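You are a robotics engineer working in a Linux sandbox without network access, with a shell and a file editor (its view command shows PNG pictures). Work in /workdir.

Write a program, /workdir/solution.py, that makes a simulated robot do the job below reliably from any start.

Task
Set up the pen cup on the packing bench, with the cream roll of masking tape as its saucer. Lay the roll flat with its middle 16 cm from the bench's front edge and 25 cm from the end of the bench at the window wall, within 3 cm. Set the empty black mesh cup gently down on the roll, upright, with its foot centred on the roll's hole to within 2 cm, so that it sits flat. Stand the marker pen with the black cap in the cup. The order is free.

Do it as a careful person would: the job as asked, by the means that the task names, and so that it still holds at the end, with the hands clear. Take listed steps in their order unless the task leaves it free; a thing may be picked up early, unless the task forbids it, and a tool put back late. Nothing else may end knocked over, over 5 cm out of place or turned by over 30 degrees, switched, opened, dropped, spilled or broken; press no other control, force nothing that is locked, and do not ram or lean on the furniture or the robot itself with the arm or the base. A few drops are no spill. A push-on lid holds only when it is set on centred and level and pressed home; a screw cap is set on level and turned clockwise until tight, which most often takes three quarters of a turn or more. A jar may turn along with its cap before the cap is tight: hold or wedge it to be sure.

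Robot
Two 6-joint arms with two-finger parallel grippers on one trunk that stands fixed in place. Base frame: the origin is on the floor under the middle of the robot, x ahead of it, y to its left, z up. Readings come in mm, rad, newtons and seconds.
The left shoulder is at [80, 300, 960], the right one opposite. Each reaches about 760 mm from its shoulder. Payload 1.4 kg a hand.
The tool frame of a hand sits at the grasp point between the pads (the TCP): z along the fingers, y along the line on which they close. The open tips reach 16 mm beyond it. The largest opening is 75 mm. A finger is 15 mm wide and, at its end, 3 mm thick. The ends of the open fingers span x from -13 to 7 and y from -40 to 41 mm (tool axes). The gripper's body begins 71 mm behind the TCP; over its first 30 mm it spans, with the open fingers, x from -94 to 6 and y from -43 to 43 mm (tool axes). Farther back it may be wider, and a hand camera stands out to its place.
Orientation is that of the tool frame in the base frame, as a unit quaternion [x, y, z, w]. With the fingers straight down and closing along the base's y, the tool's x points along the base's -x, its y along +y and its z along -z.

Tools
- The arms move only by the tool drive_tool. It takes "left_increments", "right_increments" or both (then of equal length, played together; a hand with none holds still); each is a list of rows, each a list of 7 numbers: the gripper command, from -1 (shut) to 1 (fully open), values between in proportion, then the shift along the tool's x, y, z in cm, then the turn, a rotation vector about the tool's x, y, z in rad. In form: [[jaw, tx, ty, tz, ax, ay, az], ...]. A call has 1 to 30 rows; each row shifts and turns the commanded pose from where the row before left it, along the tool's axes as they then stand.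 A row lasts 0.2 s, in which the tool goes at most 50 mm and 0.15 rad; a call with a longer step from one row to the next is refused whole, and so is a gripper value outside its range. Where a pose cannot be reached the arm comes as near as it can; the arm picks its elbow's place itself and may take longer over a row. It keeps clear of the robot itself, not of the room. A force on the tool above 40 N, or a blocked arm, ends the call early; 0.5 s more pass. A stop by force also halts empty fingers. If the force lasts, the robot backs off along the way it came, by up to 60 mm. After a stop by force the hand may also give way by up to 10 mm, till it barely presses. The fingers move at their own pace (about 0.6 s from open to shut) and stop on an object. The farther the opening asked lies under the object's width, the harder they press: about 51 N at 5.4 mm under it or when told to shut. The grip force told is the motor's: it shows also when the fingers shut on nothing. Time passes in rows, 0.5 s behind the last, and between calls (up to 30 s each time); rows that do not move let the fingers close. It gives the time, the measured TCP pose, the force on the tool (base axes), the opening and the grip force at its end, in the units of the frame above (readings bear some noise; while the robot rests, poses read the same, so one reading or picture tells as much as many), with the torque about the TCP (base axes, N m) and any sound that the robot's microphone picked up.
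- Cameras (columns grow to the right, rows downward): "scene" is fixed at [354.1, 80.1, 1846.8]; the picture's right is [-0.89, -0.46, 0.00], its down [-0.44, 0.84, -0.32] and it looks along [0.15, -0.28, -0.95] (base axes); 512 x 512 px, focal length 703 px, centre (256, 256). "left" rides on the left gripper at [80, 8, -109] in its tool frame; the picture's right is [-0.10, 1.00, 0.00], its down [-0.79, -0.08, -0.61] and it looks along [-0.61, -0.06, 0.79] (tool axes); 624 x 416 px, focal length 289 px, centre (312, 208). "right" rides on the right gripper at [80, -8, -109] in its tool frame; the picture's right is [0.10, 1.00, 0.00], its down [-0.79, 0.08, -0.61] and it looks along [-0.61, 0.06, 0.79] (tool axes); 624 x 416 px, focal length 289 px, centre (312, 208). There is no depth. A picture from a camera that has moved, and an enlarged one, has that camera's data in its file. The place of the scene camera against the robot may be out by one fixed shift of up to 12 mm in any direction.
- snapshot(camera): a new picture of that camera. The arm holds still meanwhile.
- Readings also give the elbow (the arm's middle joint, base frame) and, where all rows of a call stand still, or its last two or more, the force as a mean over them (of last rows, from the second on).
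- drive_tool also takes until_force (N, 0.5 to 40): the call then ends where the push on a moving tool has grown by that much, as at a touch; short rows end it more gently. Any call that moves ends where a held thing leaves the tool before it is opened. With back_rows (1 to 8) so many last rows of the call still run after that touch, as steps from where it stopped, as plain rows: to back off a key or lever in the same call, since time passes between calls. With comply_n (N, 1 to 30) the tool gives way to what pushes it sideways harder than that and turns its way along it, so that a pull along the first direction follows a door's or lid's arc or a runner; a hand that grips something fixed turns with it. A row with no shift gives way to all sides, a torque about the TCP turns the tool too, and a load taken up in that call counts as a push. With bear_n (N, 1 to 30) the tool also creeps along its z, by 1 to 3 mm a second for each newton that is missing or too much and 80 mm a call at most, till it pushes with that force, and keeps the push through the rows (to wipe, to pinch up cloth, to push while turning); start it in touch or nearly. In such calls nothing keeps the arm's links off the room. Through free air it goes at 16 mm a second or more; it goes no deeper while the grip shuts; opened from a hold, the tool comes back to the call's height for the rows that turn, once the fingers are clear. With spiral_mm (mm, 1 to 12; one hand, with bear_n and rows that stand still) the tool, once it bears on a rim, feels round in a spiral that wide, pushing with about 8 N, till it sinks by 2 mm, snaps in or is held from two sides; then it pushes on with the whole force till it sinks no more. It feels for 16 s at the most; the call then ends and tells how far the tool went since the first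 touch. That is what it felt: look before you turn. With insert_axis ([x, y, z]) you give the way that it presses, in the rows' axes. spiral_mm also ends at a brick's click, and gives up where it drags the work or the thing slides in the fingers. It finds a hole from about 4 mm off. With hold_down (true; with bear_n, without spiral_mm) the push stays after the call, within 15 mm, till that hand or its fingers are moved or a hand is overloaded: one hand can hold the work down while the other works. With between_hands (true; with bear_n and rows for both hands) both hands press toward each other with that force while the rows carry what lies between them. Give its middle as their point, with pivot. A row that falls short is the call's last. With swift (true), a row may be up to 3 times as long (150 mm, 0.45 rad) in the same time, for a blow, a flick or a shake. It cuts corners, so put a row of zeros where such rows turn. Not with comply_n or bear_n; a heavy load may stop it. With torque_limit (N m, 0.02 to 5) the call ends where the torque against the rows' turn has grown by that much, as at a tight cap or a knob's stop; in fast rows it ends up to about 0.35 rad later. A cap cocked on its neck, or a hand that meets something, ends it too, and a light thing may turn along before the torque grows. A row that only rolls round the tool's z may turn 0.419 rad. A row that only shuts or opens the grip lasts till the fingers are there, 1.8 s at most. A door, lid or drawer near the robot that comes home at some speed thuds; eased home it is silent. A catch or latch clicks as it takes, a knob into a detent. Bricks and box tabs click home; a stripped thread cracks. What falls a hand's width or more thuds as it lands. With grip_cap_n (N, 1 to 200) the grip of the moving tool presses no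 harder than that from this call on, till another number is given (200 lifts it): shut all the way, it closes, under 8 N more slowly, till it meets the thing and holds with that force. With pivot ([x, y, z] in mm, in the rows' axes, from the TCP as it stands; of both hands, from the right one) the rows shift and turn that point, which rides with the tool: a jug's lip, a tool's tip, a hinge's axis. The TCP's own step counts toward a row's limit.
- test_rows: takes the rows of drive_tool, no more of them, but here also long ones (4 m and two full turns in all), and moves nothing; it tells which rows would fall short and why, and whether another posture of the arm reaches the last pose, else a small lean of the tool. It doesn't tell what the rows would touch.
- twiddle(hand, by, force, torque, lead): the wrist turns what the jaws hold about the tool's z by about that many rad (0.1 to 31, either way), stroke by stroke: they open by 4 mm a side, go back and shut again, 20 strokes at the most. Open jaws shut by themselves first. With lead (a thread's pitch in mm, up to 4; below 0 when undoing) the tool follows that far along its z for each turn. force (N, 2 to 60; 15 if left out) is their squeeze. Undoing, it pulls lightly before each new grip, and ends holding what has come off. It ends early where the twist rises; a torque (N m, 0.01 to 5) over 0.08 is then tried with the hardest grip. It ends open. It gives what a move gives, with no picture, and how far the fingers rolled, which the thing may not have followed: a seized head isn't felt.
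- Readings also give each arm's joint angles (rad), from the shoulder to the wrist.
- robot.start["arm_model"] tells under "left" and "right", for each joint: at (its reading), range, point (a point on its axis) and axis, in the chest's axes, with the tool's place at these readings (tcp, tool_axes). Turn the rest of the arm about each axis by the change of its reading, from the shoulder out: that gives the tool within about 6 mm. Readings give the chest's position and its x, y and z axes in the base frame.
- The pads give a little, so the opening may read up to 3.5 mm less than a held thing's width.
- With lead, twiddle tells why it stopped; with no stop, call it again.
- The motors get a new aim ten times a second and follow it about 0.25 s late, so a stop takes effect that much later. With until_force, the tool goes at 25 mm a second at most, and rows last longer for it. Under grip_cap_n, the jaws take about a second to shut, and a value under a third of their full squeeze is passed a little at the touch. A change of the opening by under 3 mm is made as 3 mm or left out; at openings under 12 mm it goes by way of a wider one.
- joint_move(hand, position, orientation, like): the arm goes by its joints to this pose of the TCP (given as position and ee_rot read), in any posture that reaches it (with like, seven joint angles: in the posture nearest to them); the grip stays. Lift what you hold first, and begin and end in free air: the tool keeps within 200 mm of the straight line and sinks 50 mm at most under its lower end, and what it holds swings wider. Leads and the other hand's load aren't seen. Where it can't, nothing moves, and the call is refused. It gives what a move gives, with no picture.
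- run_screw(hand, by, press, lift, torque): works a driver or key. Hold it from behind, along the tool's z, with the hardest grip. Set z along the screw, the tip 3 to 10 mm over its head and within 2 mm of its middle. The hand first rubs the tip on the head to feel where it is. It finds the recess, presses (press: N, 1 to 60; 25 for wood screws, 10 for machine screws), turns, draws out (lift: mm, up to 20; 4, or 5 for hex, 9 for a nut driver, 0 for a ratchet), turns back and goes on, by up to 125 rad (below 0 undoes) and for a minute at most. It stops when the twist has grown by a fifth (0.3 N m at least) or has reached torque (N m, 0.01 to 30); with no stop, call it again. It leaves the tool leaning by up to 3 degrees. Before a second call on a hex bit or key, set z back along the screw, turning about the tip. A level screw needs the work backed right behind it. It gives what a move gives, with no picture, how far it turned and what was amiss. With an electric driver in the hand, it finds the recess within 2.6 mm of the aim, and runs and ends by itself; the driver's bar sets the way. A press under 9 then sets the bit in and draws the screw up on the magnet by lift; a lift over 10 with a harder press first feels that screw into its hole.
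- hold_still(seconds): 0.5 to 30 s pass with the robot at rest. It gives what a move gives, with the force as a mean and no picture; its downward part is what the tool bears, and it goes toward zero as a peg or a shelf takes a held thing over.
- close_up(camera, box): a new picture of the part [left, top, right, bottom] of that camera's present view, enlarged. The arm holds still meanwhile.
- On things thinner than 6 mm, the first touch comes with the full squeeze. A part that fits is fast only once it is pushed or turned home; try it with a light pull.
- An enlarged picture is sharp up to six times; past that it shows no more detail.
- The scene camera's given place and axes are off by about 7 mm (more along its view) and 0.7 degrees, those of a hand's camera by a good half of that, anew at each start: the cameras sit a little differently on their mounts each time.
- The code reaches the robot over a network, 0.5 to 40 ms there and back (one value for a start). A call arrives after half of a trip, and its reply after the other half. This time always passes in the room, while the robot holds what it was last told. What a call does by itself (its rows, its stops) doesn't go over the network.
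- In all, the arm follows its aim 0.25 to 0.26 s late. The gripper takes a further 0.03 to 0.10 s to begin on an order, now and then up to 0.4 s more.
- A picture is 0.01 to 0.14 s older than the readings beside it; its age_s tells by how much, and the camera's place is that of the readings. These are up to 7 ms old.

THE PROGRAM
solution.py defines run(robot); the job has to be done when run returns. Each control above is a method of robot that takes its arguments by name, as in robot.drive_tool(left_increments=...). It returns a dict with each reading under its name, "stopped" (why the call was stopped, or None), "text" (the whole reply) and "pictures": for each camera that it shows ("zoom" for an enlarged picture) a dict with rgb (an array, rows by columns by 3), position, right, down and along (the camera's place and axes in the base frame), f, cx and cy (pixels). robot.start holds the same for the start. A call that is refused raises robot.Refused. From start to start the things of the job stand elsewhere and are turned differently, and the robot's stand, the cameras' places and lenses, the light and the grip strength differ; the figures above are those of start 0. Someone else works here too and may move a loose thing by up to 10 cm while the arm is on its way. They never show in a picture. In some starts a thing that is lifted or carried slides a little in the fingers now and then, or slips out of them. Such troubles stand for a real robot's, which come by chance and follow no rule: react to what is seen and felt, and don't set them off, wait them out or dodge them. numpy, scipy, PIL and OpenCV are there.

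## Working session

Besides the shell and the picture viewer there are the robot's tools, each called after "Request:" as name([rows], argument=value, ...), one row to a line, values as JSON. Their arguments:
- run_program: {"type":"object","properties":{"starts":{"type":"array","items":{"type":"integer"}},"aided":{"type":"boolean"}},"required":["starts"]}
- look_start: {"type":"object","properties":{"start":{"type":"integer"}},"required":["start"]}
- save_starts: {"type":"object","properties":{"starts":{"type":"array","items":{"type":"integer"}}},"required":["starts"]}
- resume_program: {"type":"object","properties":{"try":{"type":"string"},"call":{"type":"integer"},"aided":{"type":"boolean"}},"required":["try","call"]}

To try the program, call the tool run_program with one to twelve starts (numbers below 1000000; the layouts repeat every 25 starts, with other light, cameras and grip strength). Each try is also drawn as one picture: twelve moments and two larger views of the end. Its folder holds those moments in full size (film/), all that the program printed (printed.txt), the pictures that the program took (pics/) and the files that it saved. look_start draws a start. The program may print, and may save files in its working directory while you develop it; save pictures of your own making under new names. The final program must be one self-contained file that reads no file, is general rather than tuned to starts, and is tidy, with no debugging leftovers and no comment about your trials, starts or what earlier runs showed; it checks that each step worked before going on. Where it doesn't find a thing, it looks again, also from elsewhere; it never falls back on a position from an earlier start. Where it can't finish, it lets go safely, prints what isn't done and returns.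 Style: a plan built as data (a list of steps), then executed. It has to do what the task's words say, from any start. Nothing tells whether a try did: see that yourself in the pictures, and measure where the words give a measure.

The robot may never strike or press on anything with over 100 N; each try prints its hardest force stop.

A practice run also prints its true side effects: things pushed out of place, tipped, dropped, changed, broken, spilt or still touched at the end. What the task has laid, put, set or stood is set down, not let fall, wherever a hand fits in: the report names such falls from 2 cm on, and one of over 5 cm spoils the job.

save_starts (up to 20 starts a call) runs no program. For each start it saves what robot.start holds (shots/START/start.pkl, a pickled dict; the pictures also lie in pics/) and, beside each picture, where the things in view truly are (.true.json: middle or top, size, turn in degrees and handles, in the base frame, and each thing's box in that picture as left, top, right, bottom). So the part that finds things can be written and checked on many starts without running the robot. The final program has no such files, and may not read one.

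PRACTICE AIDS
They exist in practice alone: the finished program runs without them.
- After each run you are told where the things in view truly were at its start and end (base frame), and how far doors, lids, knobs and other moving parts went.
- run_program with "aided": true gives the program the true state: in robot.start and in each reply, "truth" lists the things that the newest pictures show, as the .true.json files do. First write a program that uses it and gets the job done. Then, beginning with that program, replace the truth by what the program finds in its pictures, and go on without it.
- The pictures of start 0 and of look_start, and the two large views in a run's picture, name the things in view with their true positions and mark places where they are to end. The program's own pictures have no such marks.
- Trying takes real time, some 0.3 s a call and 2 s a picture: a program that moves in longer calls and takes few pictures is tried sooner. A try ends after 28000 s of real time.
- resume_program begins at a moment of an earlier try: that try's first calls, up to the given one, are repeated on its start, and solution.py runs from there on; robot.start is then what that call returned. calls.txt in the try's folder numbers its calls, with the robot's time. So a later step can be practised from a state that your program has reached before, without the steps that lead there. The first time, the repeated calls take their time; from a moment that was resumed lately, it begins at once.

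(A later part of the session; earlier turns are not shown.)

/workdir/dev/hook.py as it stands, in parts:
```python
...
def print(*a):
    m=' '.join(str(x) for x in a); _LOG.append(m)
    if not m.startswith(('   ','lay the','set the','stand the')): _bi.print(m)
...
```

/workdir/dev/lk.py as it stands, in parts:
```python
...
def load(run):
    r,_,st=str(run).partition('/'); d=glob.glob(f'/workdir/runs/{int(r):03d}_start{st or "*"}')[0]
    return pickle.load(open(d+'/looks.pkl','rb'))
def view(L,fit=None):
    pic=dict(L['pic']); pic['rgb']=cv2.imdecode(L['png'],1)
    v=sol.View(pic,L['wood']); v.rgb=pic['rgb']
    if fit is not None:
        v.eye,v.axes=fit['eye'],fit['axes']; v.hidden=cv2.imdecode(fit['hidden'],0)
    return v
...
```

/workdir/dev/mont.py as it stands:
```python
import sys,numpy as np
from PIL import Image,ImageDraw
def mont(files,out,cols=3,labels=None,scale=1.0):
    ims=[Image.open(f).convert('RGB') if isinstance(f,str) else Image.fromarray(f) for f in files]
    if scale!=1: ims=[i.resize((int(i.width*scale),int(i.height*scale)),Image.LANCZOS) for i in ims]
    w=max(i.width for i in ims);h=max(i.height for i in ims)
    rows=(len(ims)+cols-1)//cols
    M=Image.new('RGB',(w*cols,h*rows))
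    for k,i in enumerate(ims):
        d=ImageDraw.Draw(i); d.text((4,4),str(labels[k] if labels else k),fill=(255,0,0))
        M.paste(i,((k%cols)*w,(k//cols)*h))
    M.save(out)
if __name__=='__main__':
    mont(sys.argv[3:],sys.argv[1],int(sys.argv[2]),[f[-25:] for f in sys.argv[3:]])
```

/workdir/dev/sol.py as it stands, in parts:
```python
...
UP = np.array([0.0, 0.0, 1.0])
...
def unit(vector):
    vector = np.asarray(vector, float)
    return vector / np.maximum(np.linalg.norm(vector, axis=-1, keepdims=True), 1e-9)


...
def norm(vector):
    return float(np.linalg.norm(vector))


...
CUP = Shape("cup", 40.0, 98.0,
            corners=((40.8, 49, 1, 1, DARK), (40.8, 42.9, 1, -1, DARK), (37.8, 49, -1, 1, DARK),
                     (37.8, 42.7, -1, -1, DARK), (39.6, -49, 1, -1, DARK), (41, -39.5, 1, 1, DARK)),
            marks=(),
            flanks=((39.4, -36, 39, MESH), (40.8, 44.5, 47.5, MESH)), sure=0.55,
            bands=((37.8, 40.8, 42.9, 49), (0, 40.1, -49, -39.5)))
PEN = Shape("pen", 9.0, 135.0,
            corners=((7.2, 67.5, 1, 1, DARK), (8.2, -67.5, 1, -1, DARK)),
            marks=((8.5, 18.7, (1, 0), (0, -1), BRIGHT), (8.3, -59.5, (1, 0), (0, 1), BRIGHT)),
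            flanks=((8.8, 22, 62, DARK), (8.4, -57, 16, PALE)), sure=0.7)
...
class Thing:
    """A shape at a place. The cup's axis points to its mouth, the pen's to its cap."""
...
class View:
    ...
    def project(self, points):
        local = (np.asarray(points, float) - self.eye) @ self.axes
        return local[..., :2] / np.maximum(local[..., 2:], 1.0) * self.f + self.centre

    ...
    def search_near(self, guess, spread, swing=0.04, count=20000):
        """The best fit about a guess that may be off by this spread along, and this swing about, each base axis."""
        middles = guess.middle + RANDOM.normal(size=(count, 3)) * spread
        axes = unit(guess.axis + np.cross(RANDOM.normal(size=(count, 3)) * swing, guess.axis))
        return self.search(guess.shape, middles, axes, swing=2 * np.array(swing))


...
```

View /workdir/view/a.png

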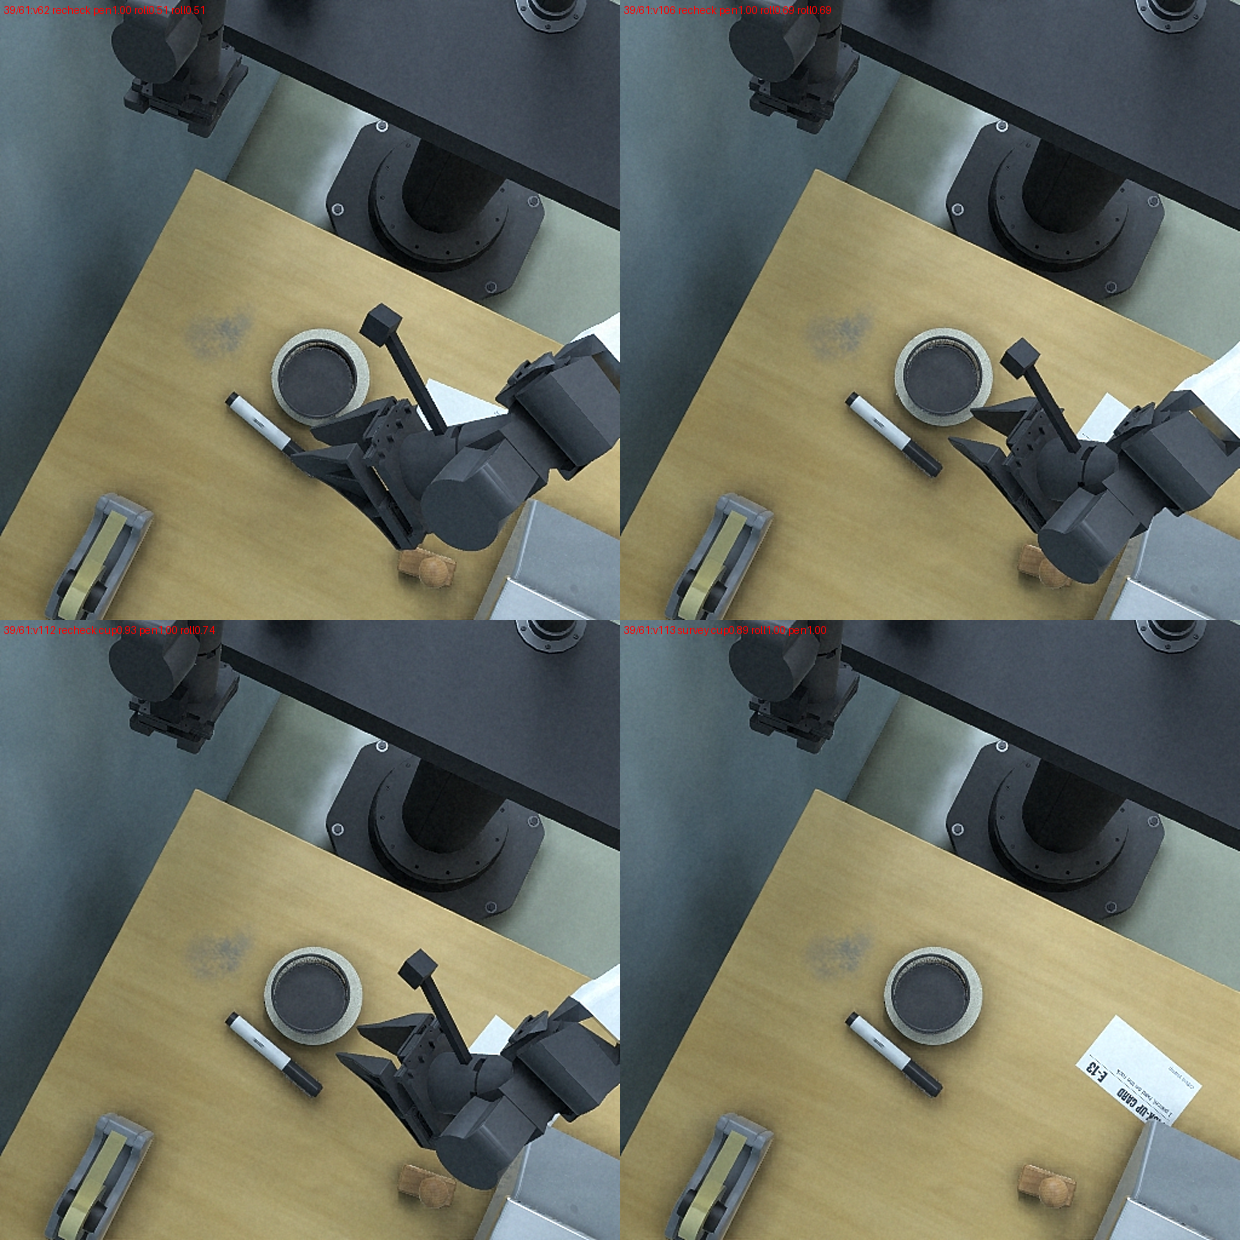

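```bash
cd /workdir && python3 - <<'E'
import sys; sys.path.insert(0,'/workdir/dev')
from lk import *
from sol import *
np.set_printoptions(precision=2,suppress=True,linewidth=200)
L=load('39/61')
for i in (61,105,111):
    f=L[i]['fits'][-1]; p=L[i]['pic']; t=np.array(L[i]['truth']['pen']['centre'])
    print(i,'pos',np.array(p['position']),'age',p.get('age_s'),'eye',f['eye'],'dist true',round(norm(t-p['position'])),'fit',round(norm(f['middle']-f['eye'])),'along',np.array(p['along']))
    v=view(L[i]); print('   true px',v.project(t),'cup px',v.project(np.array(L[i]['truth']['cup']['centre'])),' fit px',view(L[i],f).project(f['middle']))
    cup=Thing(CUP,np.array(L[i]['truth']['cup']['centre']),UP); s=v.search_near(cup,(25,25,30),0.08,200000); print('   cup seen',s.middle-cup.middle,s.axis,round(s.quality,2))
    pen=Thing(PEN,t,unit([0.23,0.97,0])); s=v.search_near(pen,(25,25,30),0.1,400000); print('   pen seen',s.middle-t,s.axis,round(s.quality,2))
E
```

```text
61 pos [ 499.2  -27.9 1137.1] age 0.101 eye [ 499.16  -29.21 1137.39] dist true 295 fit 346 along [ 0.57  0.09 -0.82]
   true px [380.98 116.57] cup px [466.76  99.35]  fit px [442.29 130.32]
   cup seen [-24.5   19.66 -50.06] [ 0.19 -0.09  0.98] 0.81
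   pen seen [-39.59  25.86 -64.36] [0.24 0.97 0.01] 0.9
105 pos [ 500.8    0.6 1094.1] age 0.082 eye [ 542.64  -29.22 1157.42] dist true 260 fit 307 along [ 0.28  0.08 -0.96]
   true px [257.72 112.86] cup px [346.76  79.54]  fit px [320.91 127.44]
   cup seen [-22.04  13.85 -46.43] [ 0.19 -0.08  0.98] 0.86
   pen seen [-36.64  19.2  -63.72] [0.25 0.97 0.01] 0.8
111 pos [ 487.7   10.8 1109.3] age 0.102 eye [ 525.34  -14.36 1173.42] dist true 281 fit 296 along [ 0.44  0.   -0.9 ]
   true px [306.54 117.17] cup px [372.63  65.89]  fit px [319.18 126.  ]
   cup seen [  4.85   3.94 -11.92] [ 0.08 -0.04  1.  ] 0.82
   pen seen [ -2.03   6.89 -20.04] [ 0.25  0.97 -0.  ] 0.96
```

```bash
cd /workdir && wc -l src/*.py && ls && cat build.sh
```

```text
  384 src/1_see.py
  298 src/2_hand.py
  269 src/3_bench.py
  616 src/4_job.py
 1567 total
build.sh
cand_022.py
dev
good_016.py
good_022.py
pics
runs
shots
solution.py
src
src_011
src_013
src_017
src_022
src_037
start0
view
#!/bin/bash
cd /workdir; cat src/1_see.py src/2_hand.py src/3_bench.py src/4_job.py > dev/sol.py; cp dev/sol.py solution.py
if [ "$1" = dev ]; then cat dev/hook.py $2 >> solution.py; fi
python3 -c "import solution" && wc -l solution.py
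```

```bash
cd /workdir && cat src/2_hand.py
```

```text
# ---------------------------------------------------------------- the arms

UPPER_ARM, FOREARM, ELBOW_BEND, WRIST_LINK = 264.0, 252.1, 0.24, 74.0
WRIST, WRIST_RADIUS, WRISTS_APART = np.array([-44.0, 0.0, -166.5]), 42.0, 165.0
FULL_OPENING = 75.0
FINGER_TIP = np.array([[6, 0, 16], [6, 3, 16], [-6, 0, 16], [-6, 3, 16]], float)
FINGER_BLADE = np.array([[6, 7, -11], [-22, 6, -2], [6, 14, -27], [-40, 12, -25], [6, 21, -42], [6, 25, -58],
                         [6, 0, -58], [-60, 18, -45], [-60, 0, -45], [-90, 22, -60], [-90, 0, -60]], float)
PALM = np.array([[x, y, z] for x in (8, -44, -94) for y in (-48, 0, 48) for z in (-62, -92)], float)
HOUSING = np.array([[x, y, z] for x, y in ((-10, 0), (-44, 34), (-44, -34), (-78, 0)) for z in (-125, -165, -205)]
                   + [[-135, 0, -165], [-135, 0, -205]], float)
CAMERA = np.array([[x, y, z] for x in (74, 108) for y in (-23, 23) for z in (-100, -136)] + [[35, 0, -128]], float)


@dataclass
class Pose:
    """The place and the axes (columns) of a tool, or of many."""
    at: np.ndarray
    axes: np.ndarray

    def __getitem__(self, index):
        return Pose(self.at[index], self.axes[index])

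    def moved(self, shift):
        return Pose(self.at + shift, self.axes)

    def carry(self, points):
        """Points given in the tool's frame, in the base frame."""
        return self.at[..., None, :] + points @ np.swapaxes(self.axes, -1, -2)

    @property
    def heading(self):
        """The level direction in which the fingers lean, or would if they were raised."""
        return unit(np.cross(self.axes[..., 1], UP))


def tilted(heading, tilt):
    """The tool's axes with the fingers raised by tilt from straight down towards a level heading."""
    across = np.cross(UP, heading)
    fingers = np.sin(tilt) * heading - np.cos(tilt) * UP
    return np.c_[np.cross(across, fingers), across, fingers]


def waiting(chest, side):
    """Where an arm waits: drawn in and, on the left, where there is no wall, swung out of the other's way."""
    heading = turn((0.52 if side > 0 else 0.04) * UP)[:, 0]
    return Pose(chest + [60, 300 * side, 45] + 250 * heading, tilted(heading, 0.5))


def turning(stages, share):
    """The axes at these shares of an even turn through the stages."""
    return Slerp(np.linspace(0, 1, len(stages)), Rotation.from_matrix(stages))(share).as_matrix()


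def both_fingers(points, opening):
    points = points + [0, opening / 2, 0]
    return points, points * [1, -1, 1]


def finger_edges(opening):
    """The fingers' outline as the hand's camera sees it: points, tangents and inward directions."""
    strokes = (((6, 0.6, 14.4), (6, 1.9, 14.4), 3, (0, 0, -1)), ((6, 2.8, 12.4), (6, 7.2, -12.1), 10, (0, -1, 0)),
               ((6, 7.2, -12.1), (6, 20, -42.7), 10, (0, -1, 0)), ((-8, -0.3, 12.3), (-40, 1, -25.7), 12, (0, 1, 0)))
    points = np.concatenate([np.linspace(a, b, n) for a, b, n, _ in strokes])
    tangents = np.concatenate([np.tile(unit(np.subtract(b, a)), (n, 1)) for a, b, n, _ in strokes])
    inward = np.concatenate([np.tile(way, (n, 1)) for _, _, n, way in strokes])
    return (np.concatenate(both_fingers(points, opening)), np.concatenate(both_fingers(tangents, 0)),
            np.concatenate(both_fingers(inward, 0)))


class Hand:
    """One arm. Its poses are told in the scene camera's frame; aim and read are in the robot's own."""

    def __init__(self, robot, name):
        self.robot, self.name = robot, name
        self.side = 1 if name == "left" else -1
        chest = np.array(robot.start["chest position"], float)
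        self.base = chest + [60, 300 * self.side, 0]
        self.rest, self.other_wrist = waiting(chest, self.side), waiting(chest, -self.side).carry(WRIST[None])[0]
        self.bias, self.twist, self.matched = np.zeros(3), np.eye(3), False
        self.mounts, self.wood = [], None
        self.jaw, self.parked = 1.0, False
        self.load = self.origin = None
        self.failed, self.way_out = [], UP
        self.note(robot.start)
        self.aim = self.read
        self.first_look = self.pose, self.make_view(robot.start["pictures"][name])

    def note(self, reply):
        self.read = Pose(np.array(reply[self.name + "_position"], float),
                         Rotation.from_quat(reply[self.name + "_ee_rot"]).as_matrix())
        self.opening = reply[self.name + "_opening"]
        self.bearing = reply[self.name + "_wrist_force"][2]
        self.elbow = np.array(reply[self.name + "_elbow"], float)

    @property
    def pose(self):
        return Pose(self.read.at - self.bias, self.read.axes @ self.twist)

    @property
    def aimed(self):
        return Pose(self.aim.at - self.bias, self.aim.axes @ self.twist)

    def as_read(self, pose):
        return Pose(pose.at + self.bias, pose.axes @ self.twist.T)

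    def outward(self, point):
        return unit(level(point - self.base))

    def joint_slack(self, read):
        """How far poses keep from the arm's limits, in mm of reach or hundredths of a rad."""
        wrist = read.at + read.axes @ WRIST - self.base
        out = unit(level(wrist))
        x, z = read.axes[..., 0], read.axes[..., 2]
        swing = np.arcsin(np.clip(np.sum(z * np.cross(UP, out), -1), -1, 1))
        pitch = np.arctan2(np.sum(z * out, -1), z[..., 2]) % (2 * np.pi)
        unrolled = np.cos(pitch)[..., None] * out - np.sin(pitch)[..., None] * UP
        roll = np.arctan2(np.sum(x * np.cross(z, unrolled), -1), np.sum(x * unrolled, -1))
        ahead = np.sum(wrist * out, -1) - 20 - WRIST_LINK * np.sin(pitch)
        above = wrist[..., 2] - WRIST_LINK * np.cos(pitch)
        stretch = np.hypot(ahead, above)
        fold = np.arccos(np.clip((stretch ** 2 - UPPER_ARM ** 2 - FOREARM ** 2) / (2 * UPPER_ARM * FOREARM), -1, 1))
        shoulder = np.arctan2(ahead, above) - np.arctan2(FOREARM * np.sin(fold), UPPER_ARM + FOREARM * np.cos(fold))
        angles = np.min([1.536 - np.abs(pitch - shoulder - fold - ELBOW_BEND), 1.536 - np.abs(swing),
                         2.059 - np.abs(roll), 2.7 - fold, shoulder + 0.75], 0)
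        return np.minimum(UPPER_ARM + FOREARM - stretch, 100 * angles)

    def slack(self, pose):
        """How far poses keep from the arm's limits and from the other arm, which waits."""
        read = self.as_read(pose)
        apart = np.linalg.norm(level(read.at + read.axes @ WRIST - self.other_wrist), axis=-1)
        return np.minimum(self.joint_slack(read), apart - WRISTS_APART)

    def doubt(self, poses):
        """A cost for each grasp that is like one that has failed."""
        return sum(25.0 * ((np.linalg.norm(poses.at - pose.at, axis=-1) < 15)
                           & (np.sum(poses.axes * pose.axes, (-1, -2)) > 2.96)) for pose in self.failed)

    # -- moving

    def play(self, aims):
        """Sends one row for each of these poses (as read)."""
        rows = [[self.jaw, *(a.axes.T @ (b.at - a.at) / 10), *rotvec_of(a.axes.T @ b.axes)]
                for a, b in zip([self.aim, *aims], aims)]
        reply = self.robot.drive_tool(**{self.name + "_increments": np.array(rows).tolist()})
        self.note(reply)
        self.parked = False
        self.aim = self.read if reply["stopped"] or "out of reach" in reply["text"] else aims[-1]
        if reply["stopped"]:
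            raise Trouble(f"the {self.name} hand was stopped: {reply['stopped']}")

    def drive(self, aims, pace):
        """Leads the aim through these poses (as read), easing in and out, at most pace mm a row."""
        places = np.array([self.aim.at, *aims.at])
        turns = Rotation.from_matrix([self.aim.axes, *aims.axes])
        effort = np.maximum(np.linalg.norm(np.diff(places, axis=0), axis=1) / pace,
                            (turns[1:] * turns[:-1].inv()).magnitude() / 0.11)
        clock = np.r_[0, np.cumsum(effort + 1e-6)]
        count = int(np.ceil(clock[-1])) + (2 if clock[-1] > 1.5 else 0)
        speeds = np.minimum(1, np.minimum(np.arange(1, count + 1), np.arange(count, 0, -1)) / 3)
        times = np.minimum(np.cumsum(speeds) / speeds.sum(), 1) * clock[-1]
        steps = Pose(np.transpose([np.interp(times, clock, column) for column in places.T]),
                     Slerp(clock, turns)(times).as_matrix())
        least = min(1.0, self.joint_slack(self.aim) - 0.1)
        for _ in range(30):
            beyond = self.joint_slack(steps) < least
            steps.at[beyond] -= unit(steps.at[beyond] + steps.axes[beyond] @ WRIST - self.base)
        if beyond.any():
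            raise Trouble(f"the {self.name} arm can't reach that far")
        for first in range(0, count, 30):
            self.play([steps[k] for k in range(first, min(count, first + 30))])

    def follow(self, path, pace=30.0):
        self.drive(self.as_read(path), pace)

    def nudge(self, shift, swing=np.zeros(3), pace=8.0):
        self.drive(Pose(np.array([self.aim.at + shift]), np.array([turn(swing) @ self.aim.axes])), pace)

    def reach(self, pose, within=2.0, pace=10.0, tries=5):
        """Goes straight to a near pose, and trims the aim until the soft joints have really got there."""
        for attempt in range(tries):
            miss, swing = pose.at - self.pose.at, rotvec_of(pose.axes @ self.pose.axes.T)
            if norm(miss) < within and norm(swing) < 0.012 * within:
                return
            if attempt and norm(self.aim.at - self.read.at) > 30:
                break
            self.nudge(miss, swing, pace)
        if norm(pose.at - self.pose.at) > within + 7:
            raise Trouble(f"the {self.name} hand doesn't get where it is sent")

    def sink(self, pose, near):
        """Comes down on a pose in short steps, and tells how far over it the tool has come to rest. Friction in
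        the joints halts it now and then, so a halt is a touch only this near the pose or under a clear load.
        After a touch it eases off, so that nothing springs when the fingers open."""
        lost = 0.0
        for _ in range(60):
            miss, swing = pose.at - self.pose.at, rotvec_of(pose.axes @ self.pose.axes.T)
            high = -miss[2]
            loaded = self.bearing > 5 or self.read.at[2] - self.aim.at[2] > 26
            touches = lost > 3 and (high < near or loaded)
            if touches:
                self.nudge((lost - 2) * UP)
            if touches or high < 0.8:
                return high
            step = float(np.clip(0.6 * (high - near), min(high + 0.7, 2.0 if near else 3.0), 12.0))
            trim = 0.5 * (high > max(near, 4) and not lost)
            self.nudge(np.clip(trim * level(miss), -2, 2) - step * UP, trim * swing, pace=5.0)
            gone = high + pose.at[2] - self.pose.at[2]
            lost = lost + step - gone if gone < 0.4 * step else 0.0
        raise Trouble(f"the {self.name} hand doesn't come down")

    def set_jaw(self, opening):
        self.jaw = 2 * opening / FULL_OPENING - 1
        self.play([self.aim] * 2)

    # -- what it is made of and what it holds

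    def hull(self, opening=None):
        """Points of the hand in the tool's frame: the finger tips, and all the rest."""
        opening = self.opening if opening is None else opening
        return (np.concatenate(both_fingers(FINGER_TIP, opening)),
                np.concatenate([*both_fingers(FINGER_BLADE, opening), PALM, HOUSING, CAMERA]))

    def hold(self, thing):
        pose = self.pose
        self.load = Thing(thing.shape, pose.axes.T @ (thing.middle - pose.at), pose.axes.T @ thing.axis)

    @property
    def held(self):
        pose = self.pose
        return Thing(self.load.shape, pose.at + pose.axes @ self.load.middle, pose.axes @ self.load.axis)

    def slid(self, count):
        """Random places to which the load may have slid and swung between the pads."""
        swings, pose = turn(RANDOM.normal(size=(count, 3)) * [0.02, 0.4, 0.02]), self.pose
        middles = swings @ self.load.middle + RANDOM.normal(size=(count, 3)) * [8, 1.5, 8]
        return pose.carry(middles), swings @ self.load.axis @ pose.axes.T

    def hide_from(self, view):
        """Masks this arm in the scene camera's view."""
        pose = self.pose
        margin = (6 if self.matched else 25) * view.scale(pose.at)
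        fingers = np.concatenate(both_fingers(np.r_[FINGER_TIP, FINGER_BLADE], self.opening))
        for part in (fingers, np.r_[PALM, HOUSING], CAMERA):
            view.hide(pose.carry(part), margin)
        wrist, ahead = pose.carry(WRIST[None])[0], pose.axes[:, 2]
        motor = wrist + 65 * unit(np.cross(ahead, np.cross(UP, self.outward(wrist))))
        for part in ([wrist, motor], [wrist, wrist - WRIST_LINK * ahead, self.elbow - self.bias]):
            view.hide(part, margin + 40 * view.scale(wrist))

    # -- its camera

    def look(self):
        return self.make_view(self.robot.snapshot(camera=self.name)["pictures"][self.name])

    def framing(self, pose, point):
        """How many pixels within its camera's picture a point would lie, from a pose."""
        first, view = self.first_look
        pixel = view.project(first.at + first.axes @ pose.axes.T @ (point - pose.at))
        return min(*pixel, *([view.width, view.height] - pixel))

    def make_view(self, picture):
        view = View(picture, self.wood)
        self.wood = view.wood
        if len(self.mounts) < 5 and self.opening > 30 and self.load is None:
            self.find_mount(view)
        mount = np.median(self.mounts, 0) if self.mounts else np.zeros(3)
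        pose, back = self.pose, self.read.axes.T
        view.eye = pose.at + pose.axes @ (back @ (view.eye - self.read.at) - mount)
        view.axes = pose.axes @ back @ view.axes
        for finger in both_fingers(np.r_[FINGER_TIP, FINGER_BLADE], self.opening):
            view.hide(pose.carry(finger))
        view.hide(pose.carry(np.r_[PALM, [[6, -45, -52], [6, 45, -52]]]))
        return view

    def find_mount(self, view):
        """Measures how the camera sits, from where its picture shows the open fingers."""
        points, tangents, inward = finger_edges(self.opening)
        points, tangents, inward = self.read.carry(points), tangents @ self.read.axes.T, inward @ self.read.axes.T
        cues = np.full(len(points), DARK)
        shifts = RANDOM.normal(size=(5000, 3)) * 4.5
        maps = cv2.GaussianBlur(view.cues[DARK], (0, 0), 1.5)[None]
        shift = shifts[view.contrast(points + shifts[:, None], tangents, inward, cues, maps, 3).argmax()]
        for reach in (6, 4, 3, 2, 2):
            _, offset, weight, slope = view.pull(points + shift, tangents, inward, cues, reach)
            shift = shift + robust_step(slope, offset, weight, np.eye(3) / 30, shift, 1.0)
        if np.mean(weight * (np.abs(offset) < 1.2)) > 0.72:
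            self.mounts.append(self.read.axes.T @ shift)

    def match(self, seen, known, pose):
        """Corrects this arm's frame so that a thing seen from a pose falls where it is known to be."""
        lying = abs(known.axis[2]) < 0.5
        swing = swing_onto(*(level(thing.axis) if lying else thing.axis for thing in (seen, known)))
        self.bias = self.bias + pose.at + swing @ (seen.middle - pose.at) - known.middle
        self.twist = self.twist @ pose.axes.T @ swing @ pose.axes
        self.matched = True
```

```bash
cd /workdir && sed -n 1,320p src/4_job.py
```

```text
# ---------------------------------------------------------------- the job

RESTS = {  # how each thing may have come to rest: range of its tilt, range of its height over the bench, samples
    ROLL: (((0, 0), (0, 0), 50000), ((4, 25), (0, 0), 250000)),
    CUP: (((0, 0), (0, 25), 50000), ((4, 35), (0, 8), 300000), ((90, 90), (0, 0), 300000),
          ((35, 88), (0, 12), 600000)),
    PEN: (((90, 90), (0, 0), 900000), ((70, 110), (0, 25), 1500000)),
}
LEVEL, ANY_WAY = (0.001, 0.001, 0.05), 0.05


class Job:
    def __init__(self, robot):
        self.robot = robot
        self.right, self.left = Hand(robot, "right"), Hand(robot, "left")
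        self.hands = self.right, self.left
        self.bench = None
        self.scene_shift = np.zeros(3)
        self.wood = self.attempt = None

    @property
    def things(self):
        return self.bench.things

    # -- looking

    def scene(self, box=None):
        """The scene camera's view, or a part of it enlarged, with the arms masked."""
        if box is None:
            picture = self.robot.snapshot(camera="scene")["pictures"]["scene"]
        else:
            picture = self.robot.close_up(camera="scene", box=box)["pictures"]["zoom"]
        view = View(picture, self.wood)
        view.eye = view.eye + self.scene_shift
        self.wood = self.wood or view.wood
        for hand in self.hands:
            hand.hide_from(view)
        return view

    def close_up(self, view, point, size=85.0):
        half = max(43, int(size * view.scale(point)))
        x, y = np.clip(view.project(point), half, [view.width - half, view.height - half]).astype(int).tolist()
        return self.scene([x - half, y - half, x + half, y + half])

    def mask_cup(self, view, shape):
        if shape is ROLL and CUP in self.things:
            view.hide(self.things[CUP].skin(), 2)

    def seek_in_scene(self, view, shape):
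        """Looks for a thing anywhere on the bench, and measures it in an enlarged picture. It counts as askew
        only if that fits clearly better."""
        self.mask_cup(view, shape)
        best = Thing(shape, np.zeros(3), UP)
        for tilts, lift, count in RESTS[shape]:
            swing = np.array(LEVEL if tilts[0] == tilts[1] else ANY_WAY)
            places = strewn(shape, self.bench.spot(250, 270), 330, tilts, count, lift)
            rough = view.search(shape, *places, shift=(10, 10, 6), swing=2 * swing)
            if rough.quality > 0.6 * shape.sure:
                close = self.close_up(view, rough.middle)
                self.mask_cup(close, shape)
                found = close.search_near(rough, (1.5, 1.5, 5), ANY_WAY, 2000)
                flat = close.search_near(found.levelled(), (1.5, 1.5, 5), np.array(LEVEL), 2000)
                if found.askew < 0.05:
                    flat.quality = max(flat.quality, found.quality)
                best = max(best, flat, found, key=lambda fit: fit.quality - 0.15 * (fit.askew >= 0.05))
            if best.quality > shape.sure + 0.17:
                break
        return best if best.sure else None

    def seek_by_hand(self, shape):
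        """Looks for a thing with the hands' cameras, from several places."""
        for hand, back, along in ((self.right, 130, 110), (self.right, 300, 130), (self.right, 200, 300),
                                  (self.left, 110, 420), (self.left, 260, 330)):
            spot = self.bench.spot(back, along)
            out = hand.outward(spot)
            try:
                self.travel(hand, Pose(spot - 130 * out + 175 * UP, tilted(out, np.radians(32))), 40)
            except Trouble:
                continue
            view = hand.look()
            self.mask_cup(view, shape)
            self.park(hand)
            for tilts, lift, count in RESTS[shape]:
                found = view.search_near(view.search(shape, *strewn(shape, spot, 150, tilts, count // 2, lift)), 3.0)
                if found.quality > shape.sure + 0.1 and abs(found.top - BENCH_TOP) < 160:
                    return found
        return None

    def find_bench(self):
        found = find_corner(self.scene())
        for hand in self.hands:
            found = found or find_corner(hand.look())
        if found is None:
            raise Trouble("the bench's edges are not to be seen")
        self.bench = Bench(*found)
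        view = self.scene()
        roll = self.seek_in_scene(view, ROLL)
        if roll and roll.tilt < 0.1:
            # The roll's known size tells how high the camera is over the bench.
            self.scene_shift = (BENCH_TOP + ROLL.length / 2 - roll.middle[2]) * UP
            self.bench = Bench(*(find_corner(self.scene()) or found))

    def find_pen_in_cup(self, view):
        cup, count = self.things[CUP], 60000
        ends = [cup.along(height) + level(unit(level(RANDOM.normal(size=(count, 3)))) * 30
                                          * RANDOM.uniform(size=(count, 1)) ** 0.4) for height in (-45, 49)]
        rising = unit(ends[1] - ends[0])
        axes = rising * RANDOM.choice([-1, 1], (count, 1))
        pen = self.close_up(view, cup.middle, 100).search(PEN, ends[0] + rising * PEN.length / 2, axes, 3.0, 0.05)
        return pen if pen.quality > 0.4 else None

    def survey(self):
        """Takes the hands out of the way and finds everything anew."""
        for hand in self.hands:
            self.park(hand)
        if self.bench is None:
            self.find_bench()
        known, self.bench.things = self.things, {}
        self.bench.pen_stands = False
        view = self.scene()
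        try:
            for shape in (CUP, ROLL, PEN):
                found = self.seek_in_scene(view.copy(), shape)
                if shape is PEN and not (found and self.bench.gap(found.middle, self.things[CUP]) > 0):
                    found = self.find_pen_in_cup(view)
                    self.bench.pen_stands = found is not None
                found = found or self.seek_by_hand(shape)
                if found is None:
                    raise Trouble(f"the {shape.name} is not to be found")
                self.things[shape] = found
            for shape in (ROLL, CUP, PEN):
                self.settle(self.things[shape], view.eye)
        finally:
            self.bench.things = {**known, **self.things}
        self.bench.map_clutter(view)

    def settle(self, thing, eye=None):
        """Notes a thing's place. One that is all but level is level, and as high as what bears it: that is
        surer than its size in a picture, so it is moved to that height along the line from the eye."""
        axis, middle, roll = thing.axis, thing.middle, self.things[ROLL]
        if thing.askew < (0.1 if thing.shape is PEN else 0.035):
            axis = thing.levelled().axis
            on_roll = thing.shape is not ROLL and self.bench.gap(middle, roll) < -8
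            rise = BENCH_TOP + on_roll * ROLL.length + half_height(thing.shape, axis) - middle[2]
            middle = middle + rise * (UP if eye is None else (eye - middle) / (eye - middle)[2])
        self.things[thing.shape] = Thing(thing.shape, middle, axis)

    def recheck(self, shapes):
        """Checks in the scene camera, as far as the arms let it see, that things are where they were, and
        follows those that were moved. Tells which of them it saw."""
        view, saw = self.scene(), set()
        for hand in self.hands:
            if hand.load:
                view.hide(hand.held.skin(), 5)
        for shape in (shape for shape in (CUP, PEN, ROLL) if shape in shapes):
            if CUP in shapes:
                self.mask_cup(view, shape)
            known, swing = self.things[shape], 2 * np.array(LEVEL)
            fit = view.refine(known, (5, 5, 0.5), swing)
            if fit.quality < shape.sure + 0.15:
                tilts, lift = np.degrees([known.tilt] * 2), (0, 25 * (shape is CUP))
                places = strewn(shape, known.middle, 125, tilts, 200000 if shape is PEN else 30000, lift)
                other = view.search(shape, *places, shift=(10, 10, 2), swing=swing)
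                if other.quality > max(shape.sure + 0.1, fit.quality + 0.2) and other.share > 0.4:
                    fit = other
            if fit.sure:
                saw.add(shape)
                if norm(fit.middle - known.middle) > 6 or angle_between(fit.axis, known.axis) > 0.1:
                    print(f"the {shape.name} has been moved by {norm(fit.middle - known.middle):.0f} mm")
                    self.settle(fit, view.eye)
            elif fit.share > 0.7 and fit.quality < 0.6 * shape.sure:
                raise Trouble(f"the {shape.name} is no longer where it was")
        return saw

    def sight(self, view, shape, spread):
        """Finds a resting thing in the view of a hand's camera."""
        known = self.things[shape]
        self.mask_cup(view, shape)
        swing = (0.004, 0.004, 0.04) if shape is PEN else min(0.03, spread / 250)
        seen = view.search_near(known, (spread, spread, min(spread, 12.0)), swing, 20000 if spread < 10 else 60000)
        if not seen.sure:
            tilts, count = np.degrees([known.tilt] * 2), 600000 if shape is PEN else 100000
            lift = known.bottom - BENCH_TOP + np.array([-spread, spread])
            rough = view.search(shape, *strewn(shape, known.middle, 120, tilts, count, lift), swing=swing)
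            seen = view.search_near(rough, 3.0, swing)
        if not seen.sure:
            raise Trouble(f"the hand doesn't see the {shape.name}")
        return seen

    def home_in(self, hand, shape, spread, trust):
        """Ties the hand's frame to a thing if it is seen within trust of its known place. If not, the thing
        has been moved: it is followed, and False is told."""
        view = hand.look()
        if hand.load:
            view.hide(hand.held.skin(), 4)
        seen, known = self.sight(view, shape, spread), self.things[shape]
        if seen.apart(known, trust):
            print(f"the {shape.name} has been moved by {norm(seen.middle - known.middle):.0f} mm")
            self.settle(seen)
            return False
        hand.match(seen, known, hand.pose)
        return True

    def check_load(self, hand):
        """Makes sure that the thing is still in the fingers, and measures how it sits there now. Tells the view."""
        shape = hand.load.shape
        if hand.opening < WIDTH[shape][0]:
            raise Trouble(f"the {shape.name} has slipped out of the fingers")
        view = hand.look()
        seen = view.search_near(hand.held, 2.5, 0.03, 6000)
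        if seen.quality < shape.sure + 0.15:
            seen = max(seen, view.search(shape, *hand.slid(80000)), key=lambda fit: fit.quality)
        if not seen.sure:
            raise Trouble(f"the hand doesn't see how it holds the {shape.name}")
        if shape is PEN:
            # Its distance from the camera shows poorly, so it counts as slid only if that fits clearly better.
            kept = view.refine(hand.held, 3.0, 0.04)
            seen = kept if kept.quality > seen.quality - 0.1 else seen
        hand.hold(seen)
        return view

    # -- moving about

    def travel(self, hand, end, margin, pace=32.0):
        for share in (1.0, 0.75, 0.5, 0.3, 0.1):
            path = self.bench.route(hand, end, share * margin)
            if path:
                hand.follow(path, pace)
                return
        raise Trouble(f"there is no clear way for the {hand.name} hand")

    def raised(self, hand, pose, margin):
        """The pose, lifted as far as is needed to keep the hand and its load clear of everything."""
        return pose.moved(max(0.0, self.bench.lack_of(hand, pose, margin)) * UP)

    def park(self, hand):
        if hand.parked:
            return
        rest = Pose(hand.rest.at - hand.bias, hand.rest.axes @ hand.twist)
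        if self.bench is None:
            risen = hand.pose.moved(max(0.0, BENCH_TOP + 125 - hand.pose.at[2]) * UP)
            hand.follow(Pose(np.array([risen.at, rest.at]), np.array([risen.axes, rest.axes])))
        else:
            self.travel(hand, rest, 28)
        if norm(hand.read.at - hand.aim.at) > 9:
            hand.aim = hand.read
        hand.parked = True

    # -- taking and putting

    def choose(self, shape, placing_for, hands, to_stand):
        """The cheapest hand and grasp with which the thing can be both taken and put."""
        thing = self.things[shape]
        ways = grasps(shape, to_stand)
        each = [grasp.pose(thing) for grasp, _ in ways]
        poses = Pose(np.array([pose.at for pose in each]), np.array([pose.axes for pose in each]))
        hovers = np.array([grasp.hover(thing) for grasp, _ in ways])
        best = np.inf, None, None
        for hand in hands:
            costs = np.array([cost for _, cost in ways]) + 10 * (hand is self.left)
            costs += self.bench.strain(hand, poses, hovers) + hand.doubt(poses)
            able = np.flatnonzero(np.isfinite(costs))
            tips, rest = hand.hull(OPENING[shape])
            costs[able] += self.bench.crowding(poses[able].carry(rest), {shape}, 8.0)
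            costs[able] += self.bench.crowding(poses[able].carry(tips), {shape}, -5.0)
            for k in np.argsort(costs):
                if costs[k] >= best[0]:
                    break
                back = poses.axes[k].T
                load = Thing(shape, back @ (thing.middle - poses.at[k]), back @ thing.axis)
                cost = costs[k] + placing_for(load, back @ UP).best(self.bench, hand, shape)[1]
                if cost < best[0] and self.can_come_over(hand, thing, poses[k], hovers[k]):
                    best = cost, hand, ways[k][0]
        return best[1:]

    def can_come_over(self, hand, thing, pose, hover):
        over = self.raised(hand, pose.moved(hover), 3)
        return self.bench.slack(hand, over) > 3 and self.stand_off(hand, thing, pose, 38) is not None

    def can_take(self, shape, placing_for, to_stand=False):
        return self.choose(shape, placing_for, self.hands, to_stand)[0] is not None

    def stand_off(self, hand, thing, pose, margin):
        """A pose short of a grasp, within reach, from which the camera shows the thing well, if there is one."""
        out = hand.outward(pose.at)
        if thing.shape is PEN:
            shift, axes = 70 * UP - 20 * out - 10 * pose.heading, pose.axes
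        elif thing.tilt > 1:
            shift, axes = pose.axes @ [15, 0, -90], pose.axes
        else:
            back, up = (55, 65) if thing.shape is ROLL else (95, 42)
            shift = up * UP - back * pose.heading
            axes = tilted(pose.heading, min(angle_between(pose.axes[:, 2], -UP), np.radians(48)))
        for nearer, lean, share in product((0, 30, 60, 100, 140), (0.0, 0.15, 0.3, 0.5, -0.25), (1.0, 0.75)):
            off = Pose(pose.at + share * shift - nearer * out, turn(lean * np.cross(out, UP)) @ axes)
            off = self.raised(hand, off, margin)
            if self.bench.slack(hand, off) > 5 and hand.framing(off, thing.middle) > 62:
                return off
        return None

    def go_to_see(self, hand, thing, grasp, margin):
        pose = self.stand_off(hand, thing, grasp.pose(thing), margin)
        if pose is None:
            raise Trouble(f"the {hand.name} hand has no place to see the {thing.shape.name} from")
        self.travel(hand, pose, margin)

    def first_sight(self, hand, shape, grasp):
        """Ties the hand's frame to a thing from short of the grasp; False if the thing has been moved. Unless
        the hand sees it where it is known to be, a later picture of the scene has to show it still there."""
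        thing = self.things[shape]
        margin, spread = (26, 8.0) if hand.matched else (38, 18.0)
        self.go_to_see(hand, thing, grasp, margin)
        view, pose = hand.look(), hand.pose
        saw = self.recheck(self.things)
        if self.things[shape] is not thing:
            return False
        seen = self.sight(view, shape, spread)
        if shape not in saw and (not hand.matched or seen.apart(thing, 20)):
            self.park(hand)
            if shape not in self.recheck(self.things):
```

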